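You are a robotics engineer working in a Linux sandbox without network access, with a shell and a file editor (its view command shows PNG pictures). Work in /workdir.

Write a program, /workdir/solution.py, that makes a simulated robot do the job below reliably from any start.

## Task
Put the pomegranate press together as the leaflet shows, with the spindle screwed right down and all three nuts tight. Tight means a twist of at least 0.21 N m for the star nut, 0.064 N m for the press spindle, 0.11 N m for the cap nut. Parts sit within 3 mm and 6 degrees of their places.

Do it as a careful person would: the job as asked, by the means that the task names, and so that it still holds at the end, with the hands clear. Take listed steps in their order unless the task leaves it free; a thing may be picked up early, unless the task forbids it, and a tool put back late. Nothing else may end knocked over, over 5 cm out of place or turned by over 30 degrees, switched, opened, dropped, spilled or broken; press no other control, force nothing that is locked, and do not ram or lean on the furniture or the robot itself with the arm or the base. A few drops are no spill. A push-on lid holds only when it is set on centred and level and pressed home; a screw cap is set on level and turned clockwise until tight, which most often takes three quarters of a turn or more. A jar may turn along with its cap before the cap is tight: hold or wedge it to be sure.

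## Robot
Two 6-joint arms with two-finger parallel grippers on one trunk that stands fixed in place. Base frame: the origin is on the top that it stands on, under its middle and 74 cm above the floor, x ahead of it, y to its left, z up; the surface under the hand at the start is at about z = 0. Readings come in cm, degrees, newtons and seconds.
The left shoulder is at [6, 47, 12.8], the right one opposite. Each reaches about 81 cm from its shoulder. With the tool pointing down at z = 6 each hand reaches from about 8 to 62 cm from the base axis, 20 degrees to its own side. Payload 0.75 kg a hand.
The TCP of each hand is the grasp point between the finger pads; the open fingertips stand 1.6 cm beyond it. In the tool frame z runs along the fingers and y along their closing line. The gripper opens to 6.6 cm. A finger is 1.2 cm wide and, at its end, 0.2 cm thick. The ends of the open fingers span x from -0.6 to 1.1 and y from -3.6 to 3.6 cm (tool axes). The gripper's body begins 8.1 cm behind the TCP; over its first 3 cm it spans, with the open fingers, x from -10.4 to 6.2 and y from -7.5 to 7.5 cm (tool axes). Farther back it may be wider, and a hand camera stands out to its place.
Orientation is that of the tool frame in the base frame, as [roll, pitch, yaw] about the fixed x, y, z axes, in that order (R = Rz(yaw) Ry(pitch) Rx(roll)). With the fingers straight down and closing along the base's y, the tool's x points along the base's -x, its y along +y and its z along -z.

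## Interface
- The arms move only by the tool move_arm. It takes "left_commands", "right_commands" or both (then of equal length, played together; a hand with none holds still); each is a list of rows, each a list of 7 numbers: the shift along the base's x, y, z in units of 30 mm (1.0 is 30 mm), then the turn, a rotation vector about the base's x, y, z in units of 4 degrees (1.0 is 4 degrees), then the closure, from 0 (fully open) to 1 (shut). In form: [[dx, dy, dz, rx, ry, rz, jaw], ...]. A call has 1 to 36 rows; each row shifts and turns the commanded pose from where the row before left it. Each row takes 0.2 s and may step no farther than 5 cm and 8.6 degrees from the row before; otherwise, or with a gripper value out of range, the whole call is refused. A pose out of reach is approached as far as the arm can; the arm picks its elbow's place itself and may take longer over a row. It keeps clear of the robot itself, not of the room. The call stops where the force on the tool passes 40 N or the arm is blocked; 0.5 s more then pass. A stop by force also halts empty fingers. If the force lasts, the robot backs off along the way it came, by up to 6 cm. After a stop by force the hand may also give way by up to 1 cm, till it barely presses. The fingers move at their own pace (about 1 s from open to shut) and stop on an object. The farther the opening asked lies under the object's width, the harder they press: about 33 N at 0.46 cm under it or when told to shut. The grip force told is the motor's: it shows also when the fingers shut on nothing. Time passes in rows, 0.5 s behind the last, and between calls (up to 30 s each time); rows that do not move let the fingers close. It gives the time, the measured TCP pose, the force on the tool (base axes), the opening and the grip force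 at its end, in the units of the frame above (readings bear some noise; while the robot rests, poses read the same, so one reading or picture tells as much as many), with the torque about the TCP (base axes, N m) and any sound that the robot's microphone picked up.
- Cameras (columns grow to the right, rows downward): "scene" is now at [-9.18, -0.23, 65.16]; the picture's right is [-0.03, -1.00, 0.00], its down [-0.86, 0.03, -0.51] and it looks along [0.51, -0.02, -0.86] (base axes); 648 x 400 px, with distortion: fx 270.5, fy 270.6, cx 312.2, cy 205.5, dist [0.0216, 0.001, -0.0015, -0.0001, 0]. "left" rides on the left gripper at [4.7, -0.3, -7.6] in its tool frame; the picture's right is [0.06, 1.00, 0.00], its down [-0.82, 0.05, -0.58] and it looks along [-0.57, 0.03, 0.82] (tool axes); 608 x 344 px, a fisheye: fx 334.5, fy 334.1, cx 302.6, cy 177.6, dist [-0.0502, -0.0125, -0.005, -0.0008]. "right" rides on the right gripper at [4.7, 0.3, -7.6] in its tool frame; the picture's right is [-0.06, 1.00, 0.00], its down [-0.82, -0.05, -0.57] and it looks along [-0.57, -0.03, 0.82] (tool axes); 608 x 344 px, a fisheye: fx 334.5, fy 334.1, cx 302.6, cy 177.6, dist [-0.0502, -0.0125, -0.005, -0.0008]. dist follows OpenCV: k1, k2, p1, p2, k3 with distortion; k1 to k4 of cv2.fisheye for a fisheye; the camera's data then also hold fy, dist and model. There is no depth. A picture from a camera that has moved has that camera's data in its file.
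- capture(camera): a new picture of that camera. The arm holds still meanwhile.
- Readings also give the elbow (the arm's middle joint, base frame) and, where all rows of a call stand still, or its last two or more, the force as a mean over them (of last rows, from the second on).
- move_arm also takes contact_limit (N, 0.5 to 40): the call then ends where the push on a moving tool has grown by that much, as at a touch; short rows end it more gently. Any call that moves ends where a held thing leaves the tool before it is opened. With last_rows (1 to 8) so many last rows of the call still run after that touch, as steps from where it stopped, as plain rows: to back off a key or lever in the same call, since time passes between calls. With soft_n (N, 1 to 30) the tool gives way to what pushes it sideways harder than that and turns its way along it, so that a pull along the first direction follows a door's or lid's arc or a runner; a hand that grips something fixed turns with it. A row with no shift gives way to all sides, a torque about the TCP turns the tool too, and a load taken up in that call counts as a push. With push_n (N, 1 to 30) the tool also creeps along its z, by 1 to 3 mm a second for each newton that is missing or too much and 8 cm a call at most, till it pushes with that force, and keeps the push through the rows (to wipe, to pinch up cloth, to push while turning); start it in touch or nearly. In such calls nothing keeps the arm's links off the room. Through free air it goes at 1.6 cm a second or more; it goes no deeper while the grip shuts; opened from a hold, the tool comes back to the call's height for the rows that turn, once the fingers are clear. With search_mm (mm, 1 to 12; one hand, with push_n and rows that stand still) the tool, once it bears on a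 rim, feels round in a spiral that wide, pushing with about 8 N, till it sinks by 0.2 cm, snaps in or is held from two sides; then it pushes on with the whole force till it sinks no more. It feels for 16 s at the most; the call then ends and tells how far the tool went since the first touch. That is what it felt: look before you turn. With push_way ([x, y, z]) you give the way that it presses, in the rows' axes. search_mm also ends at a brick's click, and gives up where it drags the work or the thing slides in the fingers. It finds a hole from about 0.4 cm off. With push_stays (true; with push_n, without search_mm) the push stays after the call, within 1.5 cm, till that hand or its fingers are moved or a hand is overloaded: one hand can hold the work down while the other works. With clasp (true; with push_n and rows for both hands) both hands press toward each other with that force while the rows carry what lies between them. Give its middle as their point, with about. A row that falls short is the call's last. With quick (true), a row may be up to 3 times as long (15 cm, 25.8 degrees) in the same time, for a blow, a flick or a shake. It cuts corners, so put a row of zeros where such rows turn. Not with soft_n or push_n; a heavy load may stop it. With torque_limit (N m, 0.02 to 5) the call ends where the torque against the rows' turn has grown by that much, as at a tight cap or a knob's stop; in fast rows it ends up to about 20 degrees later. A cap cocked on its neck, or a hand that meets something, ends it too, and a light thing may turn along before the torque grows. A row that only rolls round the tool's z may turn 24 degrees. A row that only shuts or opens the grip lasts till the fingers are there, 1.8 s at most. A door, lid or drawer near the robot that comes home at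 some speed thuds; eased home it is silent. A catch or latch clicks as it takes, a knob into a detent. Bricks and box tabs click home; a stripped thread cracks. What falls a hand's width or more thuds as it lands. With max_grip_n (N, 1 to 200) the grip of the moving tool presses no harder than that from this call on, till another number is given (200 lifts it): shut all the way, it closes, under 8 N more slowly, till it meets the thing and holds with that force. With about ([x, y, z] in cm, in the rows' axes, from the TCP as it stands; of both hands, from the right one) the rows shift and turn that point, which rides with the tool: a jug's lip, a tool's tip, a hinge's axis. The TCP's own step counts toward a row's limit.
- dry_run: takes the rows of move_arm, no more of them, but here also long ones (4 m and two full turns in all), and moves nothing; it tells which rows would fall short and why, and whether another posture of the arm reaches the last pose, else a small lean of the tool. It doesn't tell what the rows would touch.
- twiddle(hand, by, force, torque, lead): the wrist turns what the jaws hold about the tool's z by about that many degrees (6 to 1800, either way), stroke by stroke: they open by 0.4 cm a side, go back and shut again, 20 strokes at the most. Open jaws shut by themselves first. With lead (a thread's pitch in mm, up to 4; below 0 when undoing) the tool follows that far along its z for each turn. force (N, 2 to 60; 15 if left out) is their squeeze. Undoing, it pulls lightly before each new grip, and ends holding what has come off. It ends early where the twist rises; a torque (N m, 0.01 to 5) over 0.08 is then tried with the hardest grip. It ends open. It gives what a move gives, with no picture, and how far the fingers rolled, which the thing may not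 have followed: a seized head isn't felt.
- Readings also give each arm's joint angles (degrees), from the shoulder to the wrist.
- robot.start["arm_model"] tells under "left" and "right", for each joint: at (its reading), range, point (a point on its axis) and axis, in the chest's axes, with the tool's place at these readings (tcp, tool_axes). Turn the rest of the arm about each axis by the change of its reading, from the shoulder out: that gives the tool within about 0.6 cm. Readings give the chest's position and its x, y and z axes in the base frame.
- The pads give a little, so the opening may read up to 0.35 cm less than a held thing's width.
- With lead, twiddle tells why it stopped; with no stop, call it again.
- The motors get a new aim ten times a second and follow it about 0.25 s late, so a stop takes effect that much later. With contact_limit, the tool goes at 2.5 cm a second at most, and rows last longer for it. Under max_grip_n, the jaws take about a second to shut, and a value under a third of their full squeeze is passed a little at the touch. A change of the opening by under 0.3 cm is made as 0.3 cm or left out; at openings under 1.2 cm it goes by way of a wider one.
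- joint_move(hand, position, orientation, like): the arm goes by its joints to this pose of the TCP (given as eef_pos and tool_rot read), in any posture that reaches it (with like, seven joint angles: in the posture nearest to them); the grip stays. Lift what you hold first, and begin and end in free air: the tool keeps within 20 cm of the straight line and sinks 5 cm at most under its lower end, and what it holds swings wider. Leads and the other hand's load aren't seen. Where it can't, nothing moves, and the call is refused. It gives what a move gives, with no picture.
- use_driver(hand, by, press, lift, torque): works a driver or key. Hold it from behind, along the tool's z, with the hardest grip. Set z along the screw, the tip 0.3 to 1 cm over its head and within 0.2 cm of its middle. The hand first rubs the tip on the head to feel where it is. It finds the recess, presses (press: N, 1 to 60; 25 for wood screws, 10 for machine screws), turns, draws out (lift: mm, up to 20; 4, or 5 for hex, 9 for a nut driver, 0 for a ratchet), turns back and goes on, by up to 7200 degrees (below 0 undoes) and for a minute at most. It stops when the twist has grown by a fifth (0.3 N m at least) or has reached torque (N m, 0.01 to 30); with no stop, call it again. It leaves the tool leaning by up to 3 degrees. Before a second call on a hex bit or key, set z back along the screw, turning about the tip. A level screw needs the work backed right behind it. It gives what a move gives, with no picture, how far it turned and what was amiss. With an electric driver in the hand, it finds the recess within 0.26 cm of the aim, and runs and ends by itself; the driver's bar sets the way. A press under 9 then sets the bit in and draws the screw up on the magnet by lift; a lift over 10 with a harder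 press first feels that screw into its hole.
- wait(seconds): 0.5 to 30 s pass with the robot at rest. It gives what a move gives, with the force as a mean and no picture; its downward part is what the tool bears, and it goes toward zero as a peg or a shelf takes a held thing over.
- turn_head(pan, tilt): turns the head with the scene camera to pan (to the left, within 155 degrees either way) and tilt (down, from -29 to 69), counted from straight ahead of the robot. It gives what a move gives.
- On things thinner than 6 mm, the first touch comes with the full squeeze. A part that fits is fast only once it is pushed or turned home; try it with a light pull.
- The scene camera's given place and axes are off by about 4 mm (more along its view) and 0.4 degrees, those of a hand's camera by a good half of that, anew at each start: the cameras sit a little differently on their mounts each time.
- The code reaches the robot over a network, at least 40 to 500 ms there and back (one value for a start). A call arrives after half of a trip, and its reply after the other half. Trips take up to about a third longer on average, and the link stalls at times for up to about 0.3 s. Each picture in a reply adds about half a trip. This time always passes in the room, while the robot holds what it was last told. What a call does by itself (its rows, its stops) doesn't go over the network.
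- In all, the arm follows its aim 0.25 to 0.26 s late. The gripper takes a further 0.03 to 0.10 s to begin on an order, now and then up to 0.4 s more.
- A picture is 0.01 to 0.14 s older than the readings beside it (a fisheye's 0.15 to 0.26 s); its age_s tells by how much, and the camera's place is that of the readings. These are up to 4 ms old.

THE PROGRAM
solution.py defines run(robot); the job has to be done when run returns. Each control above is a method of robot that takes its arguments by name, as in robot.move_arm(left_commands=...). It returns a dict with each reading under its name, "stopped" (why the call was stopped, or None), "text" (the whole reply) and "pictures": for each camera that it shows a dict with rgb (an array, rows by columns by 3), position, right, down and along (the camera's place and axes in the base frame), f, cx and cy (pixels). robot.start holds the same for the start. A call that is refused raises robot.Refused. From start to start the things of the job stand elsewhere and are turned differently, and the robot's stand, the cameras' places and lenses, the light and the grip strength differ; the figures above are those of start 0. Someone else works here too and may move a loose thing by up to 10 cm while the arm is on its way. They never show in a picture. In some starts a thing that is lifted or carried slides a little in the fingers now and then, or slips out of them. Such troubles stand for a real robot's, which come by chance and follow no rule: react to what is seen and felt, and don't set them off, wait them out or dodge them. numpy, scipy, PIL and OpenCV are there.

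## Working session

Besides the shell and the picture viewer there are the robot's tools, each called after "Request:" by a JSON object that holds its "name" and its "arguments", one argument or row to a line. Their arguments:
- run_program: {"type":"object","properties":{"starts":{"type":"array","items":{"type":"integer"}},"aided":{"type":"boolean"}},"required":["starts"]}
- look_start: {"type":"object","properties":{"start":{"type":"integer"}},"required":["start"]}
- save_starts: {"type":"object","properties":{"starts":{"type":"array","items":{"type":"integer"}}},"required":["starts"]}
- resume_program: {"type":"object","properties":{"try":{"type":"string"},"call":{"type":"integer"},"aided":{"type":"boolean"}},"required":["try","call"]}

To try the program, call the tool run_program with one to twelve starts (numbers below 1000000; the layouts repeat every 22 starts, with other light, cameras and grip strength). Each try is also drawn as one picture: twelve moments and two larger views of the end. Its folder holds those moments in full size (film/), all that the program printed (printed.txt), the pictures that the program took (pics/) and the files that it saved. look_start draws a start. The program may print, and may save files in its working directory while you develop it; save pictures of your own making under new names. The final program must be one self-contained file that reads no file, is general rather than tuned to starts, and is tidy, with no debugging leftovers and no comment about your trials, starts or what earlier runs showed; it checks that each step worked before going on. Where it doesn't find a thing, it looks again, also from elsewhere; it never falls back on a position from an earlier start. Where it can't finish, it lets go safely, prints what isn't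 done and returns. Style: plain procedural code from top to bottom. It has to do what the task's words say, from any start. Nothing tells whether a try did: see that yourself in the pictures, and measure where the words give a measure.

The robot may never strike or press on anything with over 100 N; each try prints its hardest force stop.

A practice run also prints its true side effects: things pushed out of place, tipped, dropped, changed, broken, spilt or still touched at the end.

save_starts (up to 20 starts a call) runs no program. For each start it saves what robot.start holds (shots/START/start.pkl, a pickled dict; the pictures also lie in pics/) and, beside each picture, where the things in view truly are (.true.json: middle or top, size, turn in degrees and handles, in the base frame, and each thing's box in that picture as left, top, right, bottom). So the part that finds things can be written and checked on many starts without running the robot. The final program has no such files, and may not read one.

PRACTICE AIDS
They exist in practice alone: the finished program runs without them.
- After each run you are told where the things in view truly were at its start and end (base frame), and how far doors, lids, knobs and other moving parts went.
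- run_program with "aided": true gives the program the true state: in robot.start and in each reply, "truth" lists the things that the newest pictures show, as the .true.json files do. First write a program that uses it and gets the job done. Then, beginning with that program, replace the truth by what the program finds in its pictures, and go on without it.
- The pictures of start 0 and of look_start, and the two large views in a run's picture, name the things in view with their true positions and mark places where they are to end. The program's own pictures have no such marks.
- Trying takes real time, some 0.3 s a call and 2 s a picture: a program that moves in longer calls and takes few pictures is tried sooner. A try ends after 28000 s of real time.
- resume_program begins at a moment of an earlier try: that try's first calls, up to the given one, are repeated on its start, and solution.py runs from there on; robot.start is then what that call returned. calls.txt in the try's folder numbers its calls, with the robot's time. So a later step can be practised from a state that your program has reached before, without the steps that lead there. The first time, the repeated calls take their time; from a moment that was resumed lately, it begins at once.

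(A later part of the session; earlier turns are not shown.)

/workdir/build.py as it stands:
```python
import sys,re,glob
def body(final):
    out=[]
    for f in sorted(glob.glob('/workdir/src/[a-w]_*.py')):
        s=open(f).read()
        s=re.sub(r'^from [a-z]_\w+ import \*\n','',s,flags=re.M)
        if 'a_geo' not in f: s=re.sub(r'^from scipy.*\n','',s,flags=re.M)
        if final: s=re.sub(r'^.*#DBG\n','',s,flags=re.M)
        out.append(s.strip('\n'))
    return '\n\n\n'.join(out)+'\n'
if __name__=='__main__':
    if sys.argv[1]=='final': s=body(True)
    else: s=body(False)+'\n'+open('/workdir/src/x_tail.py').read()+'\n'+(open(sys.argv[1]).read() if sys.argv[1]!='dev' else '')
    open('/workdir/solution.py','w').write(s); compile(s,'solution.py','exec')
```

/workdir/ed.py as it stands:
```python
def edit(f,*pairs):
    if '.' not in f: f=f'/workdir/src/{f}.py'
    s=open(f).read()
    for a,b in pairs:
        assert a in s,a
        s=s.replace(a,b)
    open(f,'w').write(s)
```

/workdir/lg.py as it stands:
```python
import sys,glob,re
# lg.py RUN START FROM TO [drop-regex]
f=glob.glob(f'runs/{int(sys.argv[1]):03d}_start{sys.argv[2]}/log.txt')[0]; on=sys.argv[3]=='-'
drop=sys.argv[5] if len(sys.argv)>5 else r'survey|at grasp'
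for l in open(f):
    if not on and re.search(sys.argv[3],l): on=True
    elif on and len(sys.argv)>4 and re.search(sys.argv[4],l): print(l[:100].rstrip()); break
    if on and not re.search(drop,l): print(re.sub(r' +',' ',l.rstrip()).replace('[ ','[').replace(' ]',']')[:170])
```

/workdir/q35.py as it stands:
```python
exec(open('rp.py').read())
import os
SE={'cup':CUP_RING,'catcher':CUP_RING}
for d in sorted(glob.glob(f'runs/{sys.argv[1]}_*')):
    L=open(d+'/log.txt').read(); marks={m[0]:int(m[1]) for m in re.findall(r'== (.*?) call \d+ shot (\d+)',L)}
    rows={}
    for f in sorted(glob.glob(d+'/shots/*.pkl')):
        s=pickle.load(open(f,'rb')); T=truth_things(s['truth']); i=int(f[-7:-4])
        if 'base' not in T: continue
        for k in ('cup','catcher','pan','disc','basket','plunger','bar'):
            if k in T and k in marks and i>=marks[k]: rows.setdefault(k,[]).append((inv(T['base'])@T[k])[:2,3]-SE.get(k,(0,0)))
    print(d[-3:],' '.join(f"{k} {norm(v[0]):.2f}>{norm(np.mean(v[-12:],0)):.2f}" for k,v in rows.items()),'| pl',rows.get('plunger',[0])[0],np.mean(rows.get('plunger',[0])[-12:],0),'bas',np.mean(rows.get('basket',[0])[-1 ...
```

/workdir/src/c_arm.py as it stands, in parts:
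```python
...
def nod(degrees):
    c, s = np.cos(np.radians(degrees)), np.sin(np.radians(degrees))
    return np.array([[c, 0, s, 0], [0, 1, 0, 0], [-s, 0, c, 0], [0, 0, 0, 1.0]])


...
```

```bash
cd /workdir; cat > ed1.py <<'EOF'
from ed import edit
edit('k_put',('(0.85 if flips else 0.75, start @ nod(swing))','(0.7 if flips else 0.75, start @ nod(swing))'))
EOF
PYTHONPATH=/workdir python ed1.py; python lg.py 055 605 '== catcher' '== pan' | cut -c1-200 | head -60; python lg.py 055 415 '== spindle' '== grip' | cut -c1-200 | head -24;  python q35.py 055
```

```text
== catcher call 113 shot 31 t=307.7
 grasp -9
 calibrated left [1.22 1.18 1.06 0.94 0.62] [-0.32 -0.23 -0.18 1.06 -0.77 -2.62 0.26 0.29 -0.01 -0.32 -0.3 0.05]
 handover left 1.69 (0.24, array([14.5, -1.5]))
 look 0.45 0.94 [-0.01 0.01 0.03] 0
 look 0.38 0.85 [0.02 -0.01 0.07] 0
 look 0.37 0.69 [0.05 -0. -0.] 0
 gap 0.25 23.1
 !! 145 move_arm stopped in row 6 (left hand): the held thing left the tool; the commanded pose is now the measured one []
Trouble: the pan slipped out of the fingers.
 ? call 145 shot 42 t 400.3 est [43.24 10.36 0.] [([42.7, 10.6, 0.0], 0)]
 examined 0.36 [43.87 10.64 0.43] 0 [(0.36, 0), (0.29, 1), (0.36, 0), (0.31, 1)]
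 grasp -9
 handover left 1.69 (0.24, array([14.5, -1.5]))
 look 0.42 0.94 [0.64 -0.15 0.03] 0
 look 0.38 0.86 [0.03 0.03 0.05] 0
 look 0.38 0.82 [-0.01 0.01 0.01] 0
 gap 0.32 22.5
 !! 172 move_arm stopped in row 8 (left hand): the held thing left the tool; the commanded pose is now the measured one []
Trouble: the pan slipped out of the fingers.
 ? call 172 shot 49 t 491.4 est [40.75 8.76 0.] [([42.5, 10.4, 0.0], 0)]
 examined 0.46 [42.66 13.15 0.78] 0 [(0.46, 0), (0.34, 2), (0.46, 0), (0.43, 1)]
 grasp -9
 handover left 1.69 (0.24, array([14.5, -1.5]))
 look 0.43 0.94 [-0.01 0.04 0.02] 0
 look 0.39 0.83 [0.05 0.01 0.06] 0
 look 0.39 0.78 [0.01 -0.02 -0.01] 0
 gap 0.32 22.6
 held 0.46 102 [-0.01 0.07 -0.01 0.25 0.34 0.49]
 look 0.42 0.59 [-0.68 0.17 -0.16] 0
 look 0.37 0.61 [-0.01 0.09 0.11] 0
 look 0.36 0.53 [0.02 -0.03 0.01] 0
 gap 0.32 22.7
 held 0.23 107 [-0.04 0.05 0.02 1.95 -0.78 -0.99]
 line up 0.38 [0.43 0.05 1.02 1.87 -161.08 2.5]
 held 0.23 107 [-0. 0. 0. 0.04 0.06 -0.17]
 est-true (mid) [0.05 0.15 0.11] tilt 0.2 1.0 yaw -0.2
 down 12.1 0.13 12.01 [0.01 -0.04] [-0.1, -0.7, -0.6]
 held 0.28 18 [0.03 0.01 0.01 0.08 -0.1 -0.35]
 threaded 0.28 [-0.94 -0.63] 1.4 | true [-0.11 0.01 18.16] tilt 2 yaw 0 base [36.2 -17.5 -87.]
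 down 11.4 0 11.48 [-0.05 -0.12] [5.0, 6.3, 1.3]
 held 0.29 18 [-0.02 0.01 0.01 -0.06 0.67 -0.11]
 threaded 0.29 [-1.29 -1.3] 0.4 | true [-0.11 -0.01 17.6] tilt 0 yaw 0 base [36.2 -17.5 -87.]
 down 10.5 0.16 10.35 [0.07 -0.03] [-2.5, -1.9, -2.9]
 down 8.9 0 8.92 [-0.1 -0.1] [4.3, 7.1, 0.6]
 down 7.3 0 7.28 [-0.09 -0.12] [0.1, 0.9, 2.0]
 down 5.7 0 5.65 [-0.08 -0.08] [2.1, 1.3, 1.7]
 down 4.1 0 4.21 [-0.1 -0.11] [-0.7, -1.4, 3.2]
 down 2.5 0 2.61 [-0.12 -0.09] [-0.4, -0.3, 3.1]
 down 0.9 0 1.0 [-0.1 -0.03] [1.2, 1.2, 2.2]
 down -0.3 0 0.11 [-0.14 -0.08] [-2.1, -2.3, 11.7]
 seated 0.36@0.12 0.23@0.31 0.16@0.42 [-0.08 0.02] | true [-0.11 -0.01 6.2] tilt 0 yaw 0 base [36.2 -17.5 -87.]
 seated 0.00@0.00 0.00@0.60 0.00@1.20 [0. 0.] | true [-0.07 -8.5 3.7] tilt 0 yaw -38 base [36.2 -17.5 -87.]
 seated 0.44@-0.08 0.35@-0.03 0.35@0.04 [0.02 -0.03] | true [-0.07 -8.5 3.7] tilt 0 yaw -38 base [36.2 -17.5 -87.]
== pan call 255 shot 68 t=714.5
== spindle call 845 shot 159 t=1929.3
 grasp 2.98
 look 0.43 0.93 [-0.06 0.04 0.11] -30
 look 0.4 0.95 [-0.03 0.04 -0.] 0
 look 0.37 0.92 [-0.04 -0.01 0.01] 0
 gap 5.6 17.8
 !! 856 move_arm stopped in row 7 (right hand): the held thing left the tool; the commanded pose is now the measured one []
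Trouble: the grip slipped out of the fingers.
 ? call 856 shot 162 t 1955.1 est [13.51 -22.42 0.] [([12.7, -24.1, 0.0], 0)]
 examined 0.46 [12.86 -23.41 0.78] 1 [(0.46, 1), (0.42, 1), (0.46, 1), (0.42, 1)]
 grasp 2.98
 look 0.44 0.94 [-0.09 0.08 0.12] 1
 look 0.41 0.82 [-0.03 -0.03 0.02] 0
 look 0.38 0.67 [0.02 0.01 0.01] 0
 gap 5.6 17.7
 held 0.42 56 [-0.01 -0.01 -0. -0.14 0.19 -0.04]
 line up 0.31 [0.31 -0.01 1.25 0.06 -179.62 -0.22]
 held 0.43 56 [-0. 0. 0.01 -0.11 0.14 0.05]
 est-true (mid) [-0.1 -0.07 0.05] tilt 1.3 1.0 yaw
 down 1.5 0.13 1.69 [-0.09 0.08] [-4.3, -8.0, -5.2]
 down 1.2 0 1.25 [0.07 -0.07] [6.0, 9.1, 2.5]
 keying 1.15 0.55 -1.0 0.24
 down -0.3 0 0.16 [0.07 0.01] [7.7, 11.5, 3.7]
 seated 0.46@-0.00 0.36@-0.00 0.22@0.30 [-0.05 0.01] | true [0.08 0. 19.8] tilt 0 yaw 116 base [29.4 -6.6 -2.]
400 cup 0.03>0.11 catcher 0.11>0.20 pan 0.04>0.04 disc 0.02>0.10 basket 0.18>0.13 plunger 0.13>0.13 bar 0.08>0.04 | pl [ 0.08 -0.1 ] [ 0.08 -0.1 ] bas [ 0.08 -0.1 ]
411 cup 0.08>0.10 catcher 0.13>0.10 pan 0.11>0.05 disc 0.05>0.15 basket 0.10>0.06 plunger 0.10>0.11 bar 0.10>0.06 | pl [-0.08 -0.06] [-0.09 -0.06] bas [-0.04 -0.05]
412 cup 0.05>0.05 catcher 0.05>0.11 pan 0.13>0.05 disc 0.10>0.08 basket 0.18>0.08 plunger 0.08>0.04 bar 0.18>0.10 | pl [0.08 0.02] [-0.02  0.04] bas [0.08 0.02]
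413 cup 0.00>0.10 catcher 0.14>0.20 pan 0.09>0.18 disc 0.10>0.13 basket 0.13>0.21 plunger 0.10>0.13 bar 0.10>0.10 | pl [-0.02  0.1 ] [0.08 0.1 ] bas [0.18 0.11]
415 cup 0.01>0.03 catcher 0.21>0.12 pan 0.11>0.09 disc 0.17>0.08 basket 0.11>0.08 plunger 0.04>0.08 bar 0.14>0.08 | pl [0.04 0.  ] [0.08 0.  ] bas [0.08 0.  ]
417 cup 0.13>0.13 catcher 0.15>0.15 pan 0.16>0.11 disc 0.09>0.19 basket 0.19>0.09 plunger 0.09>0.09 bar 0.09>0.09 | pl [ 0.05 -0.08] [ 0.05 -0.08] bas [ 0.05 -0.08]
418 cup 0.10>0.10 catcher 0.00>0.00 pan 0.13>0.21 disc 0.14>0.14 basket 0.10>0.10 plunger 0.14>0.14 bar 0.10>0.10 | pl [-0.1  0.1] [-0.1  0.1] bas [0.  0.1]
502 cup 0.13>0.04 catcher 0.23>0.08 pan 0.02>0.02 disc 0.09>0.02 basket 0.02>0.02 plunger 0.11>0.16 bar 0.13>0.09 | pl [-0.03 -0.11] [ 0.06 -0.14] bas [ 0.   -0.02]
532 cup 0.03>0.06 catcher 0.13>0.04 pan 0.09>0.02 disc 0.08>0.12 basket 0.10>0.21 plunger 0.23>0.21 bar 0.02>0.05 | pl [-0.11 -0.2 ] [-0.07 -0.2 ] bas [-0.07 -0.2 ]
564 cup 0.07>0.10 catcher 0.10>0.09 pan 0.10>0.09 disc 0.01>0.12 basket 0.01>0.12 plunger 0.11>0.11 bar 0.09>0.09 | pl [-0.01  0.11] [-0.02  0.11] bas [0.   0.12]
605 cup 0.06>0.05 catcher 0.11>0.05 pan 0.11>0.03 disc 0.02>0.19 basket 0.12>0.10 plunger 0.02>0.04 bar 0.10>0.11 | pl [-0.02  0.01] [0.04 0.01] bas [ 0.03 -0.09]
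614 cup 0.13>0.13 catcher 0.04>0.18 pan 0.12>0.11 disc 0.06>0.14 basket 0.06>0.15 plunger 0.06>0.06 bar 0.14>0.07 | pl [-0.06 -0.  ] [-0.06 -0.  ] bas [-0.14 -0.05]
```

```bash
cd /workdir; python build.py dev
```

```text
(no output)
```

Request:
{"name": "run_program", "arguments": {
  "starts": [419,420,421,423,424,425,426,427,428,430,431,434],
  "aided": true
}}

```text
start 419: the program ran to its end; ended at 2385 s after 1052 calls; force stops 0; side effects: none; picture: runs/057_start419/film.png
truly, at the start (base frame, cm): press base middle [33.1, -11.0, 9.5], turned 97.0 degrees; juice cup middle [8.8, -8.4, 2.0], turned 61.0 degrees; seed catcher middle [20.0, -30.6, 1.0], turned 98.0 degrees; juice pan middle [36.4, 10.0, 0.8], turned 77.0 degrees; drain disc middle [15.7, 22.7, 0.6], turned -62.0 degrees; press basket middle [23.3, 6.8, 2.8], turned -89.0 degrees; press plunger middle [12.9, 3.0, 2.9], turned -100.0 degrees; spacer tube middle [44.8, -27.4, 5.3], turned -85.0 degrees; spacer tube middle [45.2, -32.4, 5.3], turned -85.0 degrees; crossbar middle [29.5, -34.8, 0.9], turned -84.0 degrees; washer middle [46.1, -43.2, 1.7], turned -85.0 degrees; washer middle [46.5, -47.8, 1.7], turned -85.0 degrees; hand grip middle [11.0, -20.4, 0.6], turned 119.0 degrees; star nut middle [37.5, -27.2, 0.9], turned 98.0 degrees; star nut middle [35.3, -33.5, 0.9], turned 95.0 degrees; press spindle middle [50.5, -45.6, 1.4], turned 2.0 degrees
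truly, at the end (base frame, cm): press base middle [33.1, -11.0, 9.5], turned 97.0 degrees; juice cup middle [38.1, -10.3, 3.4], turned -114.0 degrees; seed catcher middle [38.0, -10.3, 4.7], turned 143.0 degrees; juice pan middle [31.3, -11.1, 7.0], turned 97.0 degrees; drain disc middle [29.8, -11.3, 7.2], turned -17.0 degrees; press basket middle [29.8, -11.3, 9.4], turned -108.0 degrees; press plunger middle [29.8, -11.4, 10.7], turned 146.0 degrees; spacer tube middle [30.6, -18.1, 11.2], turned -8.0 degrees; spacer tube middle [28.9, -4.7, 11.2], turned -106.0 degrees; crossbar middle [29.7, -11.4, 16.7], turned 97.0 degrees; washer middle [30.5, -18.1, 17.6], turned 135.0 degrees; washer middle [28.9, -4.7, 17.6], turned -108.0 degrees; hand grip middle [29.7, -11.4, 20.4], turned 172.0 degrees; star nut middle [28.9, -4.6, 18.6], turned 115.0 degrees; star nut middle [30.5, -18.1, 18.6], turned -19.0 degrees; press spindle middle [29.7, -11.4, 17.9], turned -8.0 degrees
['== cap call 1051 shot 189 t=2376.8'] ['The press is put together.']

start 420: the program ran to its end; ended at 1951 s after 861 calls; force stops 0; side effects: none; picture: runs/057_start420/film.png
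truly, at the start (base frame, cm): press base middle [23.4, -28.4, 9.5], turned -125.0 degrees; juice cup middle [21.9, -52.0, 2.0], turned -32.0 degrees; seed catcher middle [2.4, -61.2, 1.0], turned 163.0 degrees; juice pan middle [35.4, 5.2, 0.8], turned 84.0 degrees; drain disc middle [20.9, -10.5, 0.6], turned 21.0 degrees; press basket middle [10.1, -6.5, 2.8], turned 51.0 degrees; press plunger middle [14.6, 4.5, 2.9], turned -51.0 degrees; spacer tube middle [41.5, -44.5, 5.3], turned -90.0 degrees; spacer tube middle [41.5, -49.5, 5.3], turned -90.0 degrees; crossbar middle [30.1, -51.3, 0.9], turned -92.0 degrees; washer middle [41.5, -64.9, 1.7], turned -90.0 degrees; hand grip middle [4.1, -32.1, 0.6], turned -118.0 degrees; star nut middle [39.2, -34.5, 0.9], turned 61.0 degrees; star nut middle [35.2, -52.5, 0.9], turned 90.0 degrees; press spindle middle [49.2, -46.9, 1.3], turned -19.0 degrees; cap nut middle [24.8, -62.3, 0.9], turned -118.0 degrees
truly, at the end (base frame, cm): press base middle [23.3, -28.3, 9.5], turned -123.0 degrees; juice cup middle [19.2, -25.6, 3.4], turned 33.0 degrees; seed catcher middle [19.2, -25.5, 4.7], turned -11.0 degrees; juice pan middle [24.8, -29.4, 7.0], turned -123.0 degrees; drain disc middle [26.1, -30.2, 7.2], turned 118.0 degrees; press basket middle [26.0, -30.3, 9.4], turned 91.0 degrees; press plunger middle [26.0, -30.2, 10.7], turned -40.0 degrees; spacer tube middle [29.8, -24.5, 11.2], turned 154.0 degrees; spacer tube middle [22.4, -35.9, 11.2], turned 163.0 degrees; crossbar middle [26.2, -30.3, 16.7], turned 57.0 degrees; washer middle [22.4, -35.9, 17.6], turned -101.0 degrees; hand grip middle [26.2, -30.3, 20.4], turned 148.0 degrees; star nut middle [29.9, -24.5, 18.6], turned -57.0 degrees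; star nut middle [22.4, -35.9, 18.6], turned -65.0 degrees; press spindle middle [26.2, -30.3, 17.9], turned 148.0 degrees; cap nut middle [26.2, -30.3, 21.9], turned 12.0 degrees
['== cap call 860 shot 161 t=1944.0'] ['Trouble: the grip slipped out of the fingers.', 'The press is put together.']

start 421: the program ran to its end; ended at 2506 s after 1002 calls; force stops 0; side effects: none; picture: runs/057_start421/film.png
truly, at the start (base frame, cm): press base middle [32.1, -15.0, 9.5], turned -90.0 degrees; juice cup middle [47.1, -20.8, 2.0], turned -147.0 degrees; seed catcher middle [24.7, -37.8, 1.0], turned -90.0 degrees; juice pan middle [33.6, 6.2, 0.8], turned 86.0 degrees; drain disc middle [17.7, 4.6, 0.6], turned -17.0 degrees; press basket middle [16.6, -13.3, 2.8], turned -27.0 degrees; press plunger middle [40.4, 25.7, 2.9], turned 99.0 degrees; spacer tube middle [46.5, -29.5, 5.3], turned -90.0 degrees; spacer tube middle [46.5, -34.5, 5.3], turned -90.0 degrees; crossbar middle [18.2, -29.8, 0.9], turned -91.0 degrees; washer middle [46.5, -45.3, 1.7], turned -90.0 degrees; washer middle [46.5, -49.9, 1.7], turned -90.0 degrees; hand grip middle [23.3, -48.6, 0.6], turned -63.0 degrees; star nut middle [33.3, -31.9, 0.9], turned 43.0 degrees; star nut middle [32.8, -39.3, 0.9], turned 1.0 degrees; press spindle middle [63.5, -28.9, 1.3], turned 54.0 degrees
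truly, at the end (base frame, cm): press base middle [32.1, -15.0, 9.5], turned -90.0 degrees; juice cup middle [27.0, -15.1, 3.4], turned -121.0 degrees; seed catcher middle [27.0, -15.2, 4.7], turned -55.0 degrees; juice pan middle [34.0, -15.0, 7.0], turned -90.0 degrees; press basket middle [35.5, -15.0, 9.4], turned -177.0 degrees; press plunger middle [35.5, -15.0, 10.7], turned -108.0 degrees; spacer tube middle [35.4, -8.3, 11.2], turned 68.0 degrees; spacer tube middle [35.4, -21.8, 11.2], turned -27.0 degrees; crossbar middle [35.4, -15.1, 16.7], turned -90.0 degrees; washer middle [35.4, -8.2, 17.6], turned 166.0 degrees; washer middle [35.4, -21.8, 17.6], turned -60.0 degrees; hand grip middle [35.4, -15.1, 20.4], turned -94.0 degrees; star nut middle [35.5, -21.8, 18.6], turned 34.0 degrees; star nut middle [35.4, -8.2, 18.6], turned 139.0 degrees; press spindle middle [35.4, -15.1, 17.9], turned 175.0 degrees; cap nut middle [35.4, -15.1, 21.9], turned -69.0 degrees
['== cap call 1001 shot 194 t=2497.5'] ['Trouble: the cup is not where it was seen.', 'Trouble: the grip is not on its seat.', 'The press is put together.']

start 423: the program ran to its end; ended at 2035 s after 930 calls; force stops 0; side effects: none; picture: runs/057_start423/film.png
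truly, at the start (base frame, cm): press base middle [32.3, -15.7, 9.5], turned 8.0 degrees; juice cup middle [12.0, -28.1, 2.0], turned -65.0 degrees; seed catcher middle [33.6, -52.3, 1.0], turned 165.0 degrees; juice pan middle [42.4, 5.0, 0.8], turned -100.0 degrees; drain disc middle [23.9, 9.7, 0.6], turned 6.0 degrees; press basket middle [28.2, -0.4, 2.8], turned 2.0 degrees; press plunger middle [10.0, -0.2, 2.9], turned -65.0 degrees; spacer tube middle [61.5, -23.1, 5.3], turned -110.0 degrees; spacer tube middle [59.8, -27.8, 5.3], turned -110.0 degrees; crossbar middle [30.6, -36.8, 0.9], turned -87.0 degrees; hand grip middle [21.4, -43.4, 0.6], turned -119.0 degrees; star nut middle [46.5, -29.9, 0.9], turned 105.0 degrees; star nut middle [37.5, -30.4, 0.9], turned 103.0 degrees; press spindle middle [53.0, -31.6, 1.3], turned 144.0 degrees; cap nut middle [40.6, -48.8, 0.9], turned -170.0 degrees; tasting pick middle [45.3, 48.4, 4.3], turned -90.0 degrees
truly, at the end (base frame, cm): press base middle [32.3, -15.6, 9.5], turned 8.0 degrees; juice cup middle [32.9, -20.5, 3.4], turned 77.0 degrees; seed catcher middle [33.0, -20.5, 4.7], turned -173.0 degrees; juice pan middle [32.1, -13.8, 7.0], turned 8.0 degrees; drain disc middle [31.9, -12.3, 7.2], turned 148.0 degrees; press basket middle [31.8, -12.3, 9.4], turned 70.0 degrees; press plunger middle [31.8, -12.2, 10.7], turned -73.0 degrees; spacer tube middle [25.0, -13.2, 11.2], turned -126.0 degrees; spacer tube middle [38.6, -11.3, 11.2], turned -52.0 degrees; crossbar middle [31.9, -12.2, 16.7], turned 8.0 degrees; hand grip middle [31.9, -12.2, 20.4], turned -19.0 degrees; star nut middle [25.1, -13.2, 18.6], turned -36.0 degrees; star nut middle [38.6, -11.4, 18.6], turned 10.0 degrees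; cap nut middle [31.9, -12.2, 21.9], turned -138.0 degrees; glazed scallop middle [27.5, 47.2, 1.4], turned 90.0 degrees; tasting pick middle [45.3, 48.4, 4.3], turned -90.0 degrees
['== cap call 929 shot 172 t=2026.8'] ['The press is put together.']

start 424: the program ran to its end; ended at 1939 s after 911 calls; force stops 0; side effects: none; picture: runs/057_start424/film.png
truly, at the start (base frame, cm): press base middle [32.1, -20.0, 9.5], turned -90.0 degrees; juice cup middle [24.4, -37.0, 2.0], turned 60.0 degrees; seed catcher middle [64.5, -45.2, 1.0], turned -70.0 degrees; juice pan middle [35.7, 12.5, 0.8], turned 73.0 degrees; drain disc middle [16.8, 0.9, 0.6], turned -154.0 degrees; press basket middle [30.1, -4.4, 2.8], turned -16.0 degrees; press plunger middle [40.6, -4.4, 2.9], turned -18.0 degrees; spacer tube middle [46.5, -34.5, 5.3], turned -90.0 degrees; spacer tube middle [46.5, -39.5, 5.3], turned -90.0 degrees; crossbar middle [14.4, -22.6, 0.9], turned 97.0 degrees; washer middle [46.5, -50.3, 1.7], turned -90.0 degrees; washer middle [46.5, -54.9, 1.7], turned -90.0 degrees; hand grip middle [37.2, -50.9, 0.6], turned 94.0 degrees; star nut middle [39.1, -36.0, 0.9], turned 102.0 degrees; star nut middle [32.8, -44.2, 0.9], turned 109.0 degrees; press spindle middle [54.9, -39.5, 1.3], turned -81.0 degrees
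truly, at the end (base frame, cm): press base middle [32.0, -20.0, 9.5], turned -90.0 degrees; juice cup middle [27.1, -20.0, 3.4], turned -30.0 degrees; seed catcher middle [27.0, -19.9, 4.7], turned -86.0 degrees; juice pan middle [33.8, -20.0, 7.0], turned -90.0 degrees; drain disc middle [35.3, -20.1, 7.2], turned -81.0 degrees; press basket middle [35.3, -20.1, 9.4], turned 131.0 degrees; press plunger middle [35.3, -20.0, 10.7], turned 117.0 degrees; spacer tube middle [35.5, -13.2, 11.2], turned 29.0 degrees; spacer tube middle [35.4, -26.9, 11.2], turned 29.0 degrees; crossbar middle [35.4, -20.1, 16.7], turned -90.0 degrees; washer middle [35.3, -26.9, 17.6], turned 83.0 degrees; hand grip middle [35.3, -20.1, 20.4], turned 93.0 degrees; star nut middle [35.4, -26.9, 18.6], turned 169.0 degrees; star nut middle [35.5, -13.3, 18.6], turned 138.0 degrees; press spindle middle [35.4, -20.1, 17.9], turned -180.0 degrees; cap nut middle [35.4, -20.1, 21.9], turned -44.0 degrees
['== cap call 910 shot 164 t=1931.8'] ['The press is put together.']

start 425: the program ran to its end; ended at 2156 s after 1021 calls; force stops 0; side effects: none; picture: runs/057_start425/film.png
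truly, at the start (base frame, cm): press base middle [37.0, -16.1, 9.5], turned -96.0 degrees; juice cup middle [17.8, -18.9, 2.0], turned 110.0 degrees; seed catcher middle [55.4, -50.4, 1.0], turned 155.0 degrees; juice pan middle [36.5, 6.8, 0.8], turned -83.0 degrees; drain disc middle [32.3, 25.3, 0.6], turned -69.0 degrees; press basket middle [14.0, -2.9, 2.8], turned -93.0 degrees; press plunger middle [23.1, 14.9, 2.9], turned 174.0 degrees; spacer tube middle [46.5, -29.5, 5.3], turned -90.0 degrees; spacer tube middle [46.5, -34.5, 5.3], turned -90.0 degrees; crossbar middle [27.7, -40.8, 0.9], turned -104.0 degrees; washer middle [46.4, -45.3, 1.7], turned -90.0 degrees; washer middle [46.4, -49.9, 1.7], turned -90.0 degrees; hand grip middle [7.4, -33.2, 0.6], turned 90.0 degrees; star nut middle [51.3, -21.3, 0.9], turned 78.0 degrees; star nut middle [37.5, -41.0, 0.9], turned 110.0 degrees; press spindle middle [55.7, -35.4, 1.3], turned -59.0 degrees
truly, at the end (base frame, cm): press base middle [36.0, -16.5, 9.5], turned -89.0 degrees; juice cup middle [30.9, -16.5, 3.4], turned -8.0 degrees; seed catcher middle [31.0, -16.5, 4.7], turned -79.0 degrees; juice pan middle [37.9, -16.5, 7.0], turned -89.0 degrees; drain disc middle [39.4, -16.5, 7.2], turned -24.0 degrees; press basket middle [39.3, -16.5, 9.4], turned -78.0 degrees; press plunger middle [39.3, -16.5, 10.7], turned 151.0 degrees; spacer tube middle [39.3, -9.6, 11.2], turned -113.0 degrees; spacer tube middle [39.4, -23.2, 11.2], turned 99.0 degrees; crossbar middle [39.4, -16.4, 16.7], turned -89.0 degrees; washer middle [39.5, -23.2, 17.6], turned 41.0 degrees; hand grip middle [39.4, -16.4, 20.4], turned 140.0 degrees; star nut middle [39.3, -9.6, 18.6], turned -55.0 degrees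; star nut middle [39.5, -23.2, 18.6], turned 49.0 degrees; press spindle middle [39.4, -16.4, 17.9], turned 139.0 degrees; cap nut middle [39.4, -16.4, 21.9], turned 104.0 degrees
['== cap call 1020 shot 194 t=2149.6'] ['Trouble: the cup is not where it was seen.', 'Trouble: the pan slipped out of the fingers.', 'Trouble: the fingers did not close on the plunger.', 'Trouble: the tube 2 slipped out of the fingers.', 'Trouble: the spindle slipped out of the fingers.', 'The press is put together.']

start 426: the program ran to its end; ended at 2064 s after 931 calls; force stops 0; side effects: none; picture: runs/057_start426/film.png
truly, at the start (base frame, cm): press base middle [26.2, -10.0, 9.5], turned -89.0 degrees; juice cup middle [12.4, -20.8, 2.0], turned 44.0 degrees; seed catcher middle [55.9, -21.1, 1.0], turned -95.0 degrees; juice pan middle [31.7, 10.6, 0.8], turned -76.0 degrees; drain disc middle [15.4, 16.6, 0.6], turned 142.0 degrees; press basket middle [35.0, 27.5, 2.8], turned -143.0 degrees; press plunger middle [24.7, 26.1, 2.9], turned 103.0 degrees; spacer tube middle [41.5, -24.5, 5.3], turned -90.0 degrees; spacer tube middle [41.5, -29.5, 5.3], turned -90.0 degrees; crossbar middle [29.5, -31.5, 0.9], turned -90.0 degrees; washer middle [41.5, -40.3, 1.7], turned -90.0 degrees; washer middle [41.5, -44.9, 1.7], turned -90.0 degrees; hand grip middle [50.8, -42.2, 0.6], turned 27.0 degrees; star nut middle [40.4, -13.4, 0.9], turned 106.0 degrees; star nut middle [24.0, -23.1, 0.9], turned -62.0 degrees; press spindle middle [49.9, -35.1, 1.3], turned -173.0 degrees
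truly, at the end (base frame, cm): press base middle [26.2, -10.1, 9.5], turned -89.0 degrees; juice cup middle [21.2, -10.2, 3.4], turned -92.0 degrees; seed catcher middle [21.2, -10.3, 4.7], turned -134.0 degrees; juice pan middle [28.1, -9.9, 7.0], turned -89.0 degrees; press basket middle [29.7, -10.0, 9.4], turned -64.0 degrees; press plunger middle [29.7, -10.0, 10.7], turned 150.0 degrees; spacer tube middle [29.5, -3.1, 11.2], turned -112.0 degrees; spacer tube middle [29.8, -16.8, 11.2], turned -89.0 degrees; crossbar middle [29.6, -9.9, 16.7], turned 91.0 degrees; hand grip middle [29.6, -9.9, 20.4], turned 175.0 degrees; star nut middle [29.8, -16.8, 18.6], turned 111.0 degrees; star nut middle [29.5, -3.2, 18.6], turned 18.0 degrees; cap nut middle [29.6, -9.9, 21.9], turned -157.0 degrees; tasting pick middle [40.3, 53.4, 4.3], turned -90.0 degrees; tasting pick middle [40.3, 48.9, 4.3], turned -90.0 degrees; glazed scallop middle [22.4, 52.2, 1.4], turned 90.0 degrees
['== cap call 930 shot 176 t=2055.3'] ['The press is put together.']

start 427: the program ran to its end; ended at 2162 s after 946 calls; force stops 0; side effects: none; picture: runs/057_start427/film.png
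truly, at the start (base frame, cm): press base middle [32.8, -13.4, 9.5], turned -98.0 degrees; juice cup middle [51.1, -22.0, 2.0], turned -1.0 degrees; seed catcher middle [16.5, -26.9, 1.0], turned -78.0 degrees; juice pan middle [36.3, 9.2, 0.8], turned 5.0 degrees; drain disc middle [22.6, 2.0, 0.6], turned -3.0 degrees; press basket middle [17.3, 17.6, 2.8], turned -143.0 degrees; press plunger middle [14.5, -9.8, 2.9], turned -85.0 degrees; spacer tube middle [48.0, -31.0, 5.3], turned -90.0 degrees; spacer tube middle [48.0, -36.0, 5.3], turned -90.0 degrees; crossbar middle [29.0, -44.2, 0.9], turned 53.0 degrees; washer middle [48.1, -46.8, 1.7], turned -90.0 degrees; hand grip middle [6.3, -25.0, 0.6], turned 102.0 degrees; star nut middle [38.0, -28.5, 0.9], turned 69.0 degrees; star nut middle [39.6, -38.2, 0.9], turned 32.0 degrees; press spindle middle [50.7, -41.0, 2.1], turned -94.0 degrees; cap nut middle [29.5, -55.3, 0.9], turned 35.0 degrees
truly, at the end (base frame, cm): press base middle [32.8, -13.4, 9.5], turned -98.0 degrees; juice cup middle [27.8, -12.8, 3.4], turned -39.0 degrees; seed catcher middle [27.7, -12.8, 4.7], turned 157.0 degrees; juice pan middle [34.6, -13.7, 7.0], turned -98.0 degrees; press basket middle [36.2, -13.9, 9.4], turned -45.0 degrees; press plunger middle [36.1, -13.9, 10.7], turned 40.0 degrees; spacer tube middle [37.0, -7.1, 11.2], turned -90.0 degrees; spacer tube middle [35.2, -20.6, 11.2], turned 30.0 degrees; crossbar middle [36.1, -13.9, 16.7], turned -98.0 degrees; hand grip middle [36.1, -13.9, 20.4], turned -35.0 degrees; star nut middle [37.0, -7.1, 18.6], turned -166.0 degrees; star nut middle [35.2, -20.6, 18.6], turned 11.0 degrees; press spindle middle [36.1, -13.9, 17.9], turned 55.0 degrees;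 cap nut middle [36.1, -13.9, 21.9], turned 86.0 degrees; glazed scallop middle [27.4, 47.2, 1.4], turned 90.0 degrees; oil cruet middle [21.0, -66.0, 3.8], turned -90.0 degrees
['== cap call 945 shot 177 t=2154.0'] ['Trouble: the disc is not where it was seen.', 'Trouble: the spindle is not where it was seen.', 'Trouble: the spindle is not where it was seen.', 'The press is put together.']

start 428: the program ran to its end; ended at 980 s after 401 calls; force stops 0; side effects: none; picture: runs/057_start428/film.png
truly, at the start (base frame, cm): press base middle [21.0, -9.5, 9.5], turned -67.0 degrees; juice cup middle [25.4, -40.6, 2.0], turned 153.0 degrees; seed catcher middle [19.5, -27.7, 1.0], turned 82.0 degrees; juice pan middle [43.4, 17.3, 0.8], turned -93.0 degrees; drain disc middle [21.0, 20.0, 0.6], turned 6.0 degrees; press basket middle [38.9, -2.3, 2.8], turned 124.0 degrees; press plunger middle [29.5, 12.2, 2.9], turned 54.0 degrees; spacer tube middle [46.5, -29.5, 5.3], turned -90.0 degrees; spacer tube middle [46.5, -34.5, 5.3], turned -90.0 degrees; crossbar middle [58.7, -40.0, 0.9], turned -75.0 degrees; washer middle [46.4, -45.3, 1.7], turned -90.0 degrees; hand grip middle [38.1, -28.3, 0.6], turned -166.0 degrees; star nut middle [40.0, -14.8, 0.9], turned -98.0 degrees; star nut middle [38.4, -35.8, 0.9], turned 113.0 degrees; press spindle middle [46.4, -40.0, 4.9], turned -90.0 degrees; cap nut middle [31.0, -46.9, 0.9], turned 119.0 degrees
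truly, at the end (base frame, cm): press base middle [21.0, -9.5, 9.5], turned -67.0 degrees; juice cup middle [16.4, -11.4, 3.4], turned 76.0 degrees; seed catcher middle [16.4, -11.4, 4.7], turned -93.0 degrees; juice pan middle [22.8, -8.8, 7.0], turned -67.0 degrees; drain disc middle [24.2, -8.1, 7.2], turned -39.0 degrees; press basket middle [24.2, -8.2, 9.4], turned -175.0 degrees; press plunger middle [24.1, -8.2, 10.7], turned 35.0 degrees; spacer tube middle [32.6, -22.2, 4.5], turned 82.0 degrees; spacer tube middle [46.4, -34.5, 5.3], turned -90.0 degrees; crossbar middle [58.7, -40.0, 0.9], turned -75.0 degrees; washer middle [46.4, -49.9, 1.7], turned -90.0 degrees; hand grip middle [38.1, -28.3, 0.6], turned -166.0 degrees; star nut middle [40.0, -14.8, 0.9], turned -98.0 degrees; star nut middle [38.4, -35.8, 0.9], turned 113.0 degrees; press spindle middle [46.4, -40.0, 4.9], turned -90.0 degrees; cap nut middle [31.0, -46.9, 0.9], turned 119.0 degrees
['== plunger call 345 shot 83 t=815.5'] ['Trouble: the cup is not where it was seen.', 'Trouble: the basket slipped out of the fingers.', 'Trouble: the tube 1 does not sit in the fingers as it should.', 'Trouble: the tube 1 is not where it was seen.', 'Trouble: the tube 1 is not where it was seen.', 'Trouble: there is no room to take the tube 1.', 'Trouble: there is no room to take the tube 1.', 'Trouble: there is no room to take the tube 1.']

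start 430: the program ran to its end; ended at 2462 s after 1003 calls; force stops 0; side effects: none; picture: runs/057_start430/film.png
truly, at the start (base frame, cm): press base middle [35.9, -8.5, 9.5], turned -85.0 degrees; juice cup middle [58.2, -19.0, 2.0], turned -173.0 degrees; seed catcher middle [13.0, -18.2, 1.0], turned 0.0 degrees; juice pan middle [37.0, 11.5, 0.8], turned -88.0 degrees; drain disc middle [16.5, -8.1, 0.6], turned 33.0 degrees; press basket middle [23.4, 11.3, 2.8], turned 51.0 degrees; press plunger middle [6.5, 13.4, 2.9], turned -10.0 degrees; spacer tube middle [41.9, -25.1, 5.3], turned -89.0 degrees; spacer tube middle [42.0, -30.1, 5.3], turned -89.0 degrees; crossbar middle [28.8, -34.1, 0.9], turned -101.0 degrees; washer middle [42.1, -40.9, 1.7], turned -89.0 degrees; washer middle [42.2, -45.5, 1.7], turned -89.0 degrees; hand grip middle [18.9, -39.5, 0.6], turned 97.0 degrees; star nut middle [35.6, -23.3, 0.9], turned 94.0 degrees; star nut middle [35.6, -36.0, 0.9], turned 97.0 degrees; press spindle middle [44.6, -34.9, 2.1], turned 152.0 degrees
truly, at the end (base frame, cm): press base middle [33.3, -11.6, 9.5], turned -63.0 degrees; juice cup middle [28.8, -13.9, 3.4], turned -165.0 degrees; seed catcher middle [28.7, -13.9, 4.7], turned 43.0 degrees; juice pan middle [34.9, -10.8, 7.0], turned -63.0 degrees; drain disc middle [36.2, -10.1, 7.2], turned 27.0 degrees; press basket middle [36.3, -10.1, 9.4], turned 154.0 degrees; press plunger middle [36.2, -10.0, 10.7], turned -30.0 degrees; spacer tube middle [33.1, -4.0, 11.2], turned 65.0 degrees; spacer tube middle [39.5, -16.0, 11.2], turned -78.0 degrees; crossbar middle [36.3, -10.0, 16.7], turned -63.0 degrees; hand grip middle [36.4, -10.0, 20.4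], turned -179.0 degrees; star nut middle [33.1, -4.0, 18.6], turned -14.0 degrees; star nut middle [39.4, -16.1, 18.6], turned -134.0 degrees; cap nut middle [36.3, -10.0, 21.9], turned 173.0 degrees; tasting pick middle [40.3, 53.4, 4.3], turned -90.0 degrees; tasting pick middle [40.3, 48.9, 4.3], turned -90.0 degrees
['== cap call 1002 shot 175 t=2453.3'] ['The press is put together.']

start 431: the program ran to its end; ended at 2226 s after 1005 calls; force stops 0; side effects: none; picture: runs/057_start431/film.png
truly, at the start (base frame, cm): press base middle [33.2, -10.1, 9.5], turned -78.0 degrees; juice cup middle [19.3, -26.6, 2.0], turned -102.0 degrees; seed catcher middle [18.0, -18.4, 1.0], turned -105.0 degrees; juice pan middle [42.3, 12.9, 0.8], turned -88.0 degrees; drain disc middle [23.8, 17.0, 0.6], turned 157.0 degrees; press basket middle [12.3, 12.9, 2.8], turned -156.0 degrees; press plunger middle [34.2, 26.7, 2.9], turned -176.0 degrees; spacer tube middle [47.3, -25.2, 5.3], turned -91.0 degrees; spacer tube middle [47.2, -30.2, 5.3], turned -91.0 degrees; crossbar middle [34.5, -31.5, 0.9], turned -90.0 degrees; washer middle [46.9, -45.6, 1.7], turned -91.0 degrees; hand grip middle [24.1, -47.9, 0.6], turned 167.0 degrees; star nut middle [39.2, -25.4, 0.9], turned 94.0 degrees; star nut middle [40.4, -31.1, 0.9], turned -15.0 degrees; press spindle middle [60.7, -38.1, 1.3], turned 119.0 degrees; cap nut middle [37.7, -47.7, 0.9], turned 36.0 degrees
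truly, at the end (base frame, cm): press base middle [32.3, -11.4, 9.5], turned -78.0 degrees; juice cup middle [27.4, -12.4, 3.4], turned -62.0 degrees; seed catcher middle [27.4, -12.4, 4.7], turned -121.0 degrees; juice pan middle [34.2, -11.0, 7.0], turned -78.0 degrees; press basket middle [35.7, -10.7, 9.4], turned -68.0 degrees; press plunger middle [35.7, -10.7, 10.7], turned 121.0 degrees; spacer tube middle [34.3, -4.1, 11.2], turned 65.0 degrees; spacer tube middle [37.1, -17.4, 11.2], turned -42.0 degrees; crossbar middle [35.6, -10.7, 16.7], turned 101.0 degrees; hand grip middle [35.6, -10.7, 20.4], turned -75.0 degrees; star nut middle [37.0, -17.4, 18.6], turned 54.0 degrees; star nut middle [34.3, -4.1, 18.6], turned 168.0 degrees; press spindle middle [35.6, -10.7, 17.9], turned 102.0 degrees; cap nut middle [35.6, -10.7, 21.9], turned 25.0 degrees; glazed scallop middle [27.4, 52.2, 1.4], turned 90.0 degrees; oil cruet middle [21.0, -61.0, 3.8], turned -90.0 degrees
['== cap call 1004 shot 182 t=2218.3'] ['Trouble: the fingers did not close on the star 1.', 'The press is put together.']

start 434: the program ran to its end; ended at 2151 s after 632 calls; force stops 1, the hardest at 40 N; side effects: none; picture: runs/057_start434/film.png
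truly, at the start (base frame, cm): press base middle [32.0, -6.1, 9.5], turned -93.0 degrees; juice cup middle [17.9, -15.3, 2.0], turned 14.0 degrees; seed catcher middle [51.1, -45.8, 1.0], turned -8.0 degrees; juice pan middle [34.2, 13.1, 0.8], turned -179.0 degrees; drain disc middle [10.2, 25.2, 0.6], turned -34.0 degrees; press basket middle [17.4, 14.0, 2.8], turned 107.0 degrees; press plunger middle [34.5, 26.9, 2.9], turned 16.0 degrees; spacer tube middle [48.7, -17.5, 5.3], turned -89.0 degrees; spacer tube middle [48.8, -22.5, 5.3], turned -89.0 degrees; crossbar middle [22.7, -31.4, 0.9], turned 58.0 degrees; washer middle [49.0, -33.3, 1.7], turned -89.0 degrees; washer middle [49.0, -37.9, 1.7], turned -89.0 degrees; hand grip middle [23.5, -44.5, 0.6], turned 177.0 degrees; star nut middle [37.2, -33.6, 0.9], turned -5.0 degrees; star nut middle [36.6, -39.2, 0.9], turned -27.0 degrees; press spindle middle [53.0, -29.8, 1.3], turned -44.0 degrees
truly, at the end (base frame, cm): press base middle [35.7, -2.4, 9.5], turned -69.0 degrees; juice cup middle [31.1, -4.1, 3.4], turned -130.0 degrees; seed catcher middle [31.1, -4.1, 4.7], turned 54.0 degrees; juice pan middle [38.4, -13.7, 5.1], turned 51.0 degrees; drain disc middle [10.2, 25.2, 0.6], turned -34.0 degrees; press basket middle [17.4, 14.0, 2.8], turned 107.0 degrees; press plunger middle [34.5, 26.9, 2.9], turned 16.0 degrees; spacer tube middle [48.7, -17.5, 5.3], turned -89.0 degrees; spacer tube middle [48.8, -22.5, 5.3], turned -89.0 degrees; crossbar middle [22.7, -31.4, 0.9], turned 58.0 degrees; washer middle [49.0, -33.3, 1.7], turned -89.0 degrees; hand grip middle [23.5, -44.5, 0.6], turned 177.0 degrees; star nut middle [37.2, -33.6, 0.9], turned -5.0 degrees; star nut middle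 [36.6, -39.2, 0.9], turned -27.0 degrees; press spindle middle [53.0, -29.8, 1.3], turned -44.0 degrees; cap nut middle [36.7, -46.5, 0.9], turned 102.0 degrees
['== catcher call 112 shot 29 t=272.9'] ['Trouble: the pan slipped out of the fingers.', 'Trouble: the pan is not on its seat.', 'Trouble: the pan is not to be found.', 'Trouble: the pan is not where it was seen.', 'Trouble: the pan is not where it was seen.', 'Trouble: the pan is not to be found.', 'Trouble: the pan is not where it was seen.', 'Trouble: the pan is not where it was seen.']
```

```bash
cd /workdir; python lg.py 057 428 '== plunger' 'zzzz' | cut -c1-220 | head -70
```

```text
== plunger call 345 shot 83 t=815.5
 grasp 2.78
 look 0.4 0.9 [-0.57 -0.17 0.02] 0
 look 0.37 0.9 [-0.04 0.02 0.04] 0
 look 0.3 0.9 [0.09 -0.02 -0.] 0
 gap 1.55 32.9
 held 0.11 19 [-0. -0.03 0.03 -0.55 0.05 1.88]
Trouble: the tube 1 does not sit in the fingers as it should.
 ? call 360 shot 87 t 852.0 est [21.66 -2.26 20.56] [([21.4, -1.9, 18.8], 0), ([46.4, -34.5, 0.8], 0)]
 held 0.12 31 [-0.02 -0.01 -0.33 0. -0.01 0.2]
 grasp 2.87
 look 0.16 0.9 [1.16 -3.58 -0.] 0
Trouble: the tube 1 is not where it was seen.
 ? call 374 shot 90 t 891.3 est [46.76 -28.65 0.8] [([32.6, -22.2, -0.0], 0), ([46.4, -34.5, 0.8], 0)]
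 grasp 2.7
 look 0.09 0.9 [-0.96 -3.84 0.01] 0
Trouble: the tube 1 is not where it was seen.
 ? call 379 shot 92 t 908.9 est [47.12 -30.44 0.81] [([32.6, -22.2, -0.0], 0), ([46.4, -34.5, 0.8], 0)]
 sweep ['tube 1'] {'tube 1': 0.36}
 grasp -9
 handover right -9 None
Trouble: there is no room to take the tube 1.
 ? call 389 shot 96 t 938.3 est [56.72 -16.16 0.81] [([32.6, -22.2, -0.0], 0), ([46.4, -34.5, 0.8], 0)]
 grasp -9
 handover right -9 None
Trouble: there is no room to take the tube 1.
 ? call 391 shot 97 t 945.2 est [56.72 -16.16 0.81] [([32.6, -22.2, -0.0], 0), ([46.4, -34.5, 0.8], 0)]
 grasp -9
 handover right -9 None
Trouble: there is no room to take the tube 1.
 ? call 393 shot 98 t 952.0 est [56.72 -16.16 0.81] [([32.6, -22.2, -0.0], 0), ([46.4, -34.5, 0.8], 0)]
 grasp -9
 handover right -9 None
Trouble: there is no room to take the tube 1.
 ? call 395 shot 99 t 958.7 est [56.72 -16.16 0.81] [([32.6, -22.2, -0.0], 0), ([46.4, -34.5, 0.8], 0)]
 grasp -9
 handover right -9 None
Trouble: there is no room to take the tube 1.
 ? call 397 shot 100 t 966.0 est [56.72 -16.16 0.81] [([32.6, -22.2, -0.0], 0), ([46.4, -34.5, 0.8], 0)]
 grasp -9
 handover right -9 None
Trouble: there is no room to take the tube 1.
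 ? call 399 shot 101 t 973.2 est [56.72 -16.16 0.81] [([32.6, -22.2, -0.0], 0), ([46.4, -34.5, 0.8], 0)]
 grasp -9
 handover right -9 None
Trouble: there is no room to take the tube 1.
 ? call 401 shot 102 t 980.2 est [56.72 -16.16 0.81] [([32.6, -22.2, -0.0], 0), ([46.4, -34.5, 0.8], 0)]
Not fitted: tube 1, tube 2, bar, washer 1, washer 2, star 1, star 2, spindle, grip, cap.
```

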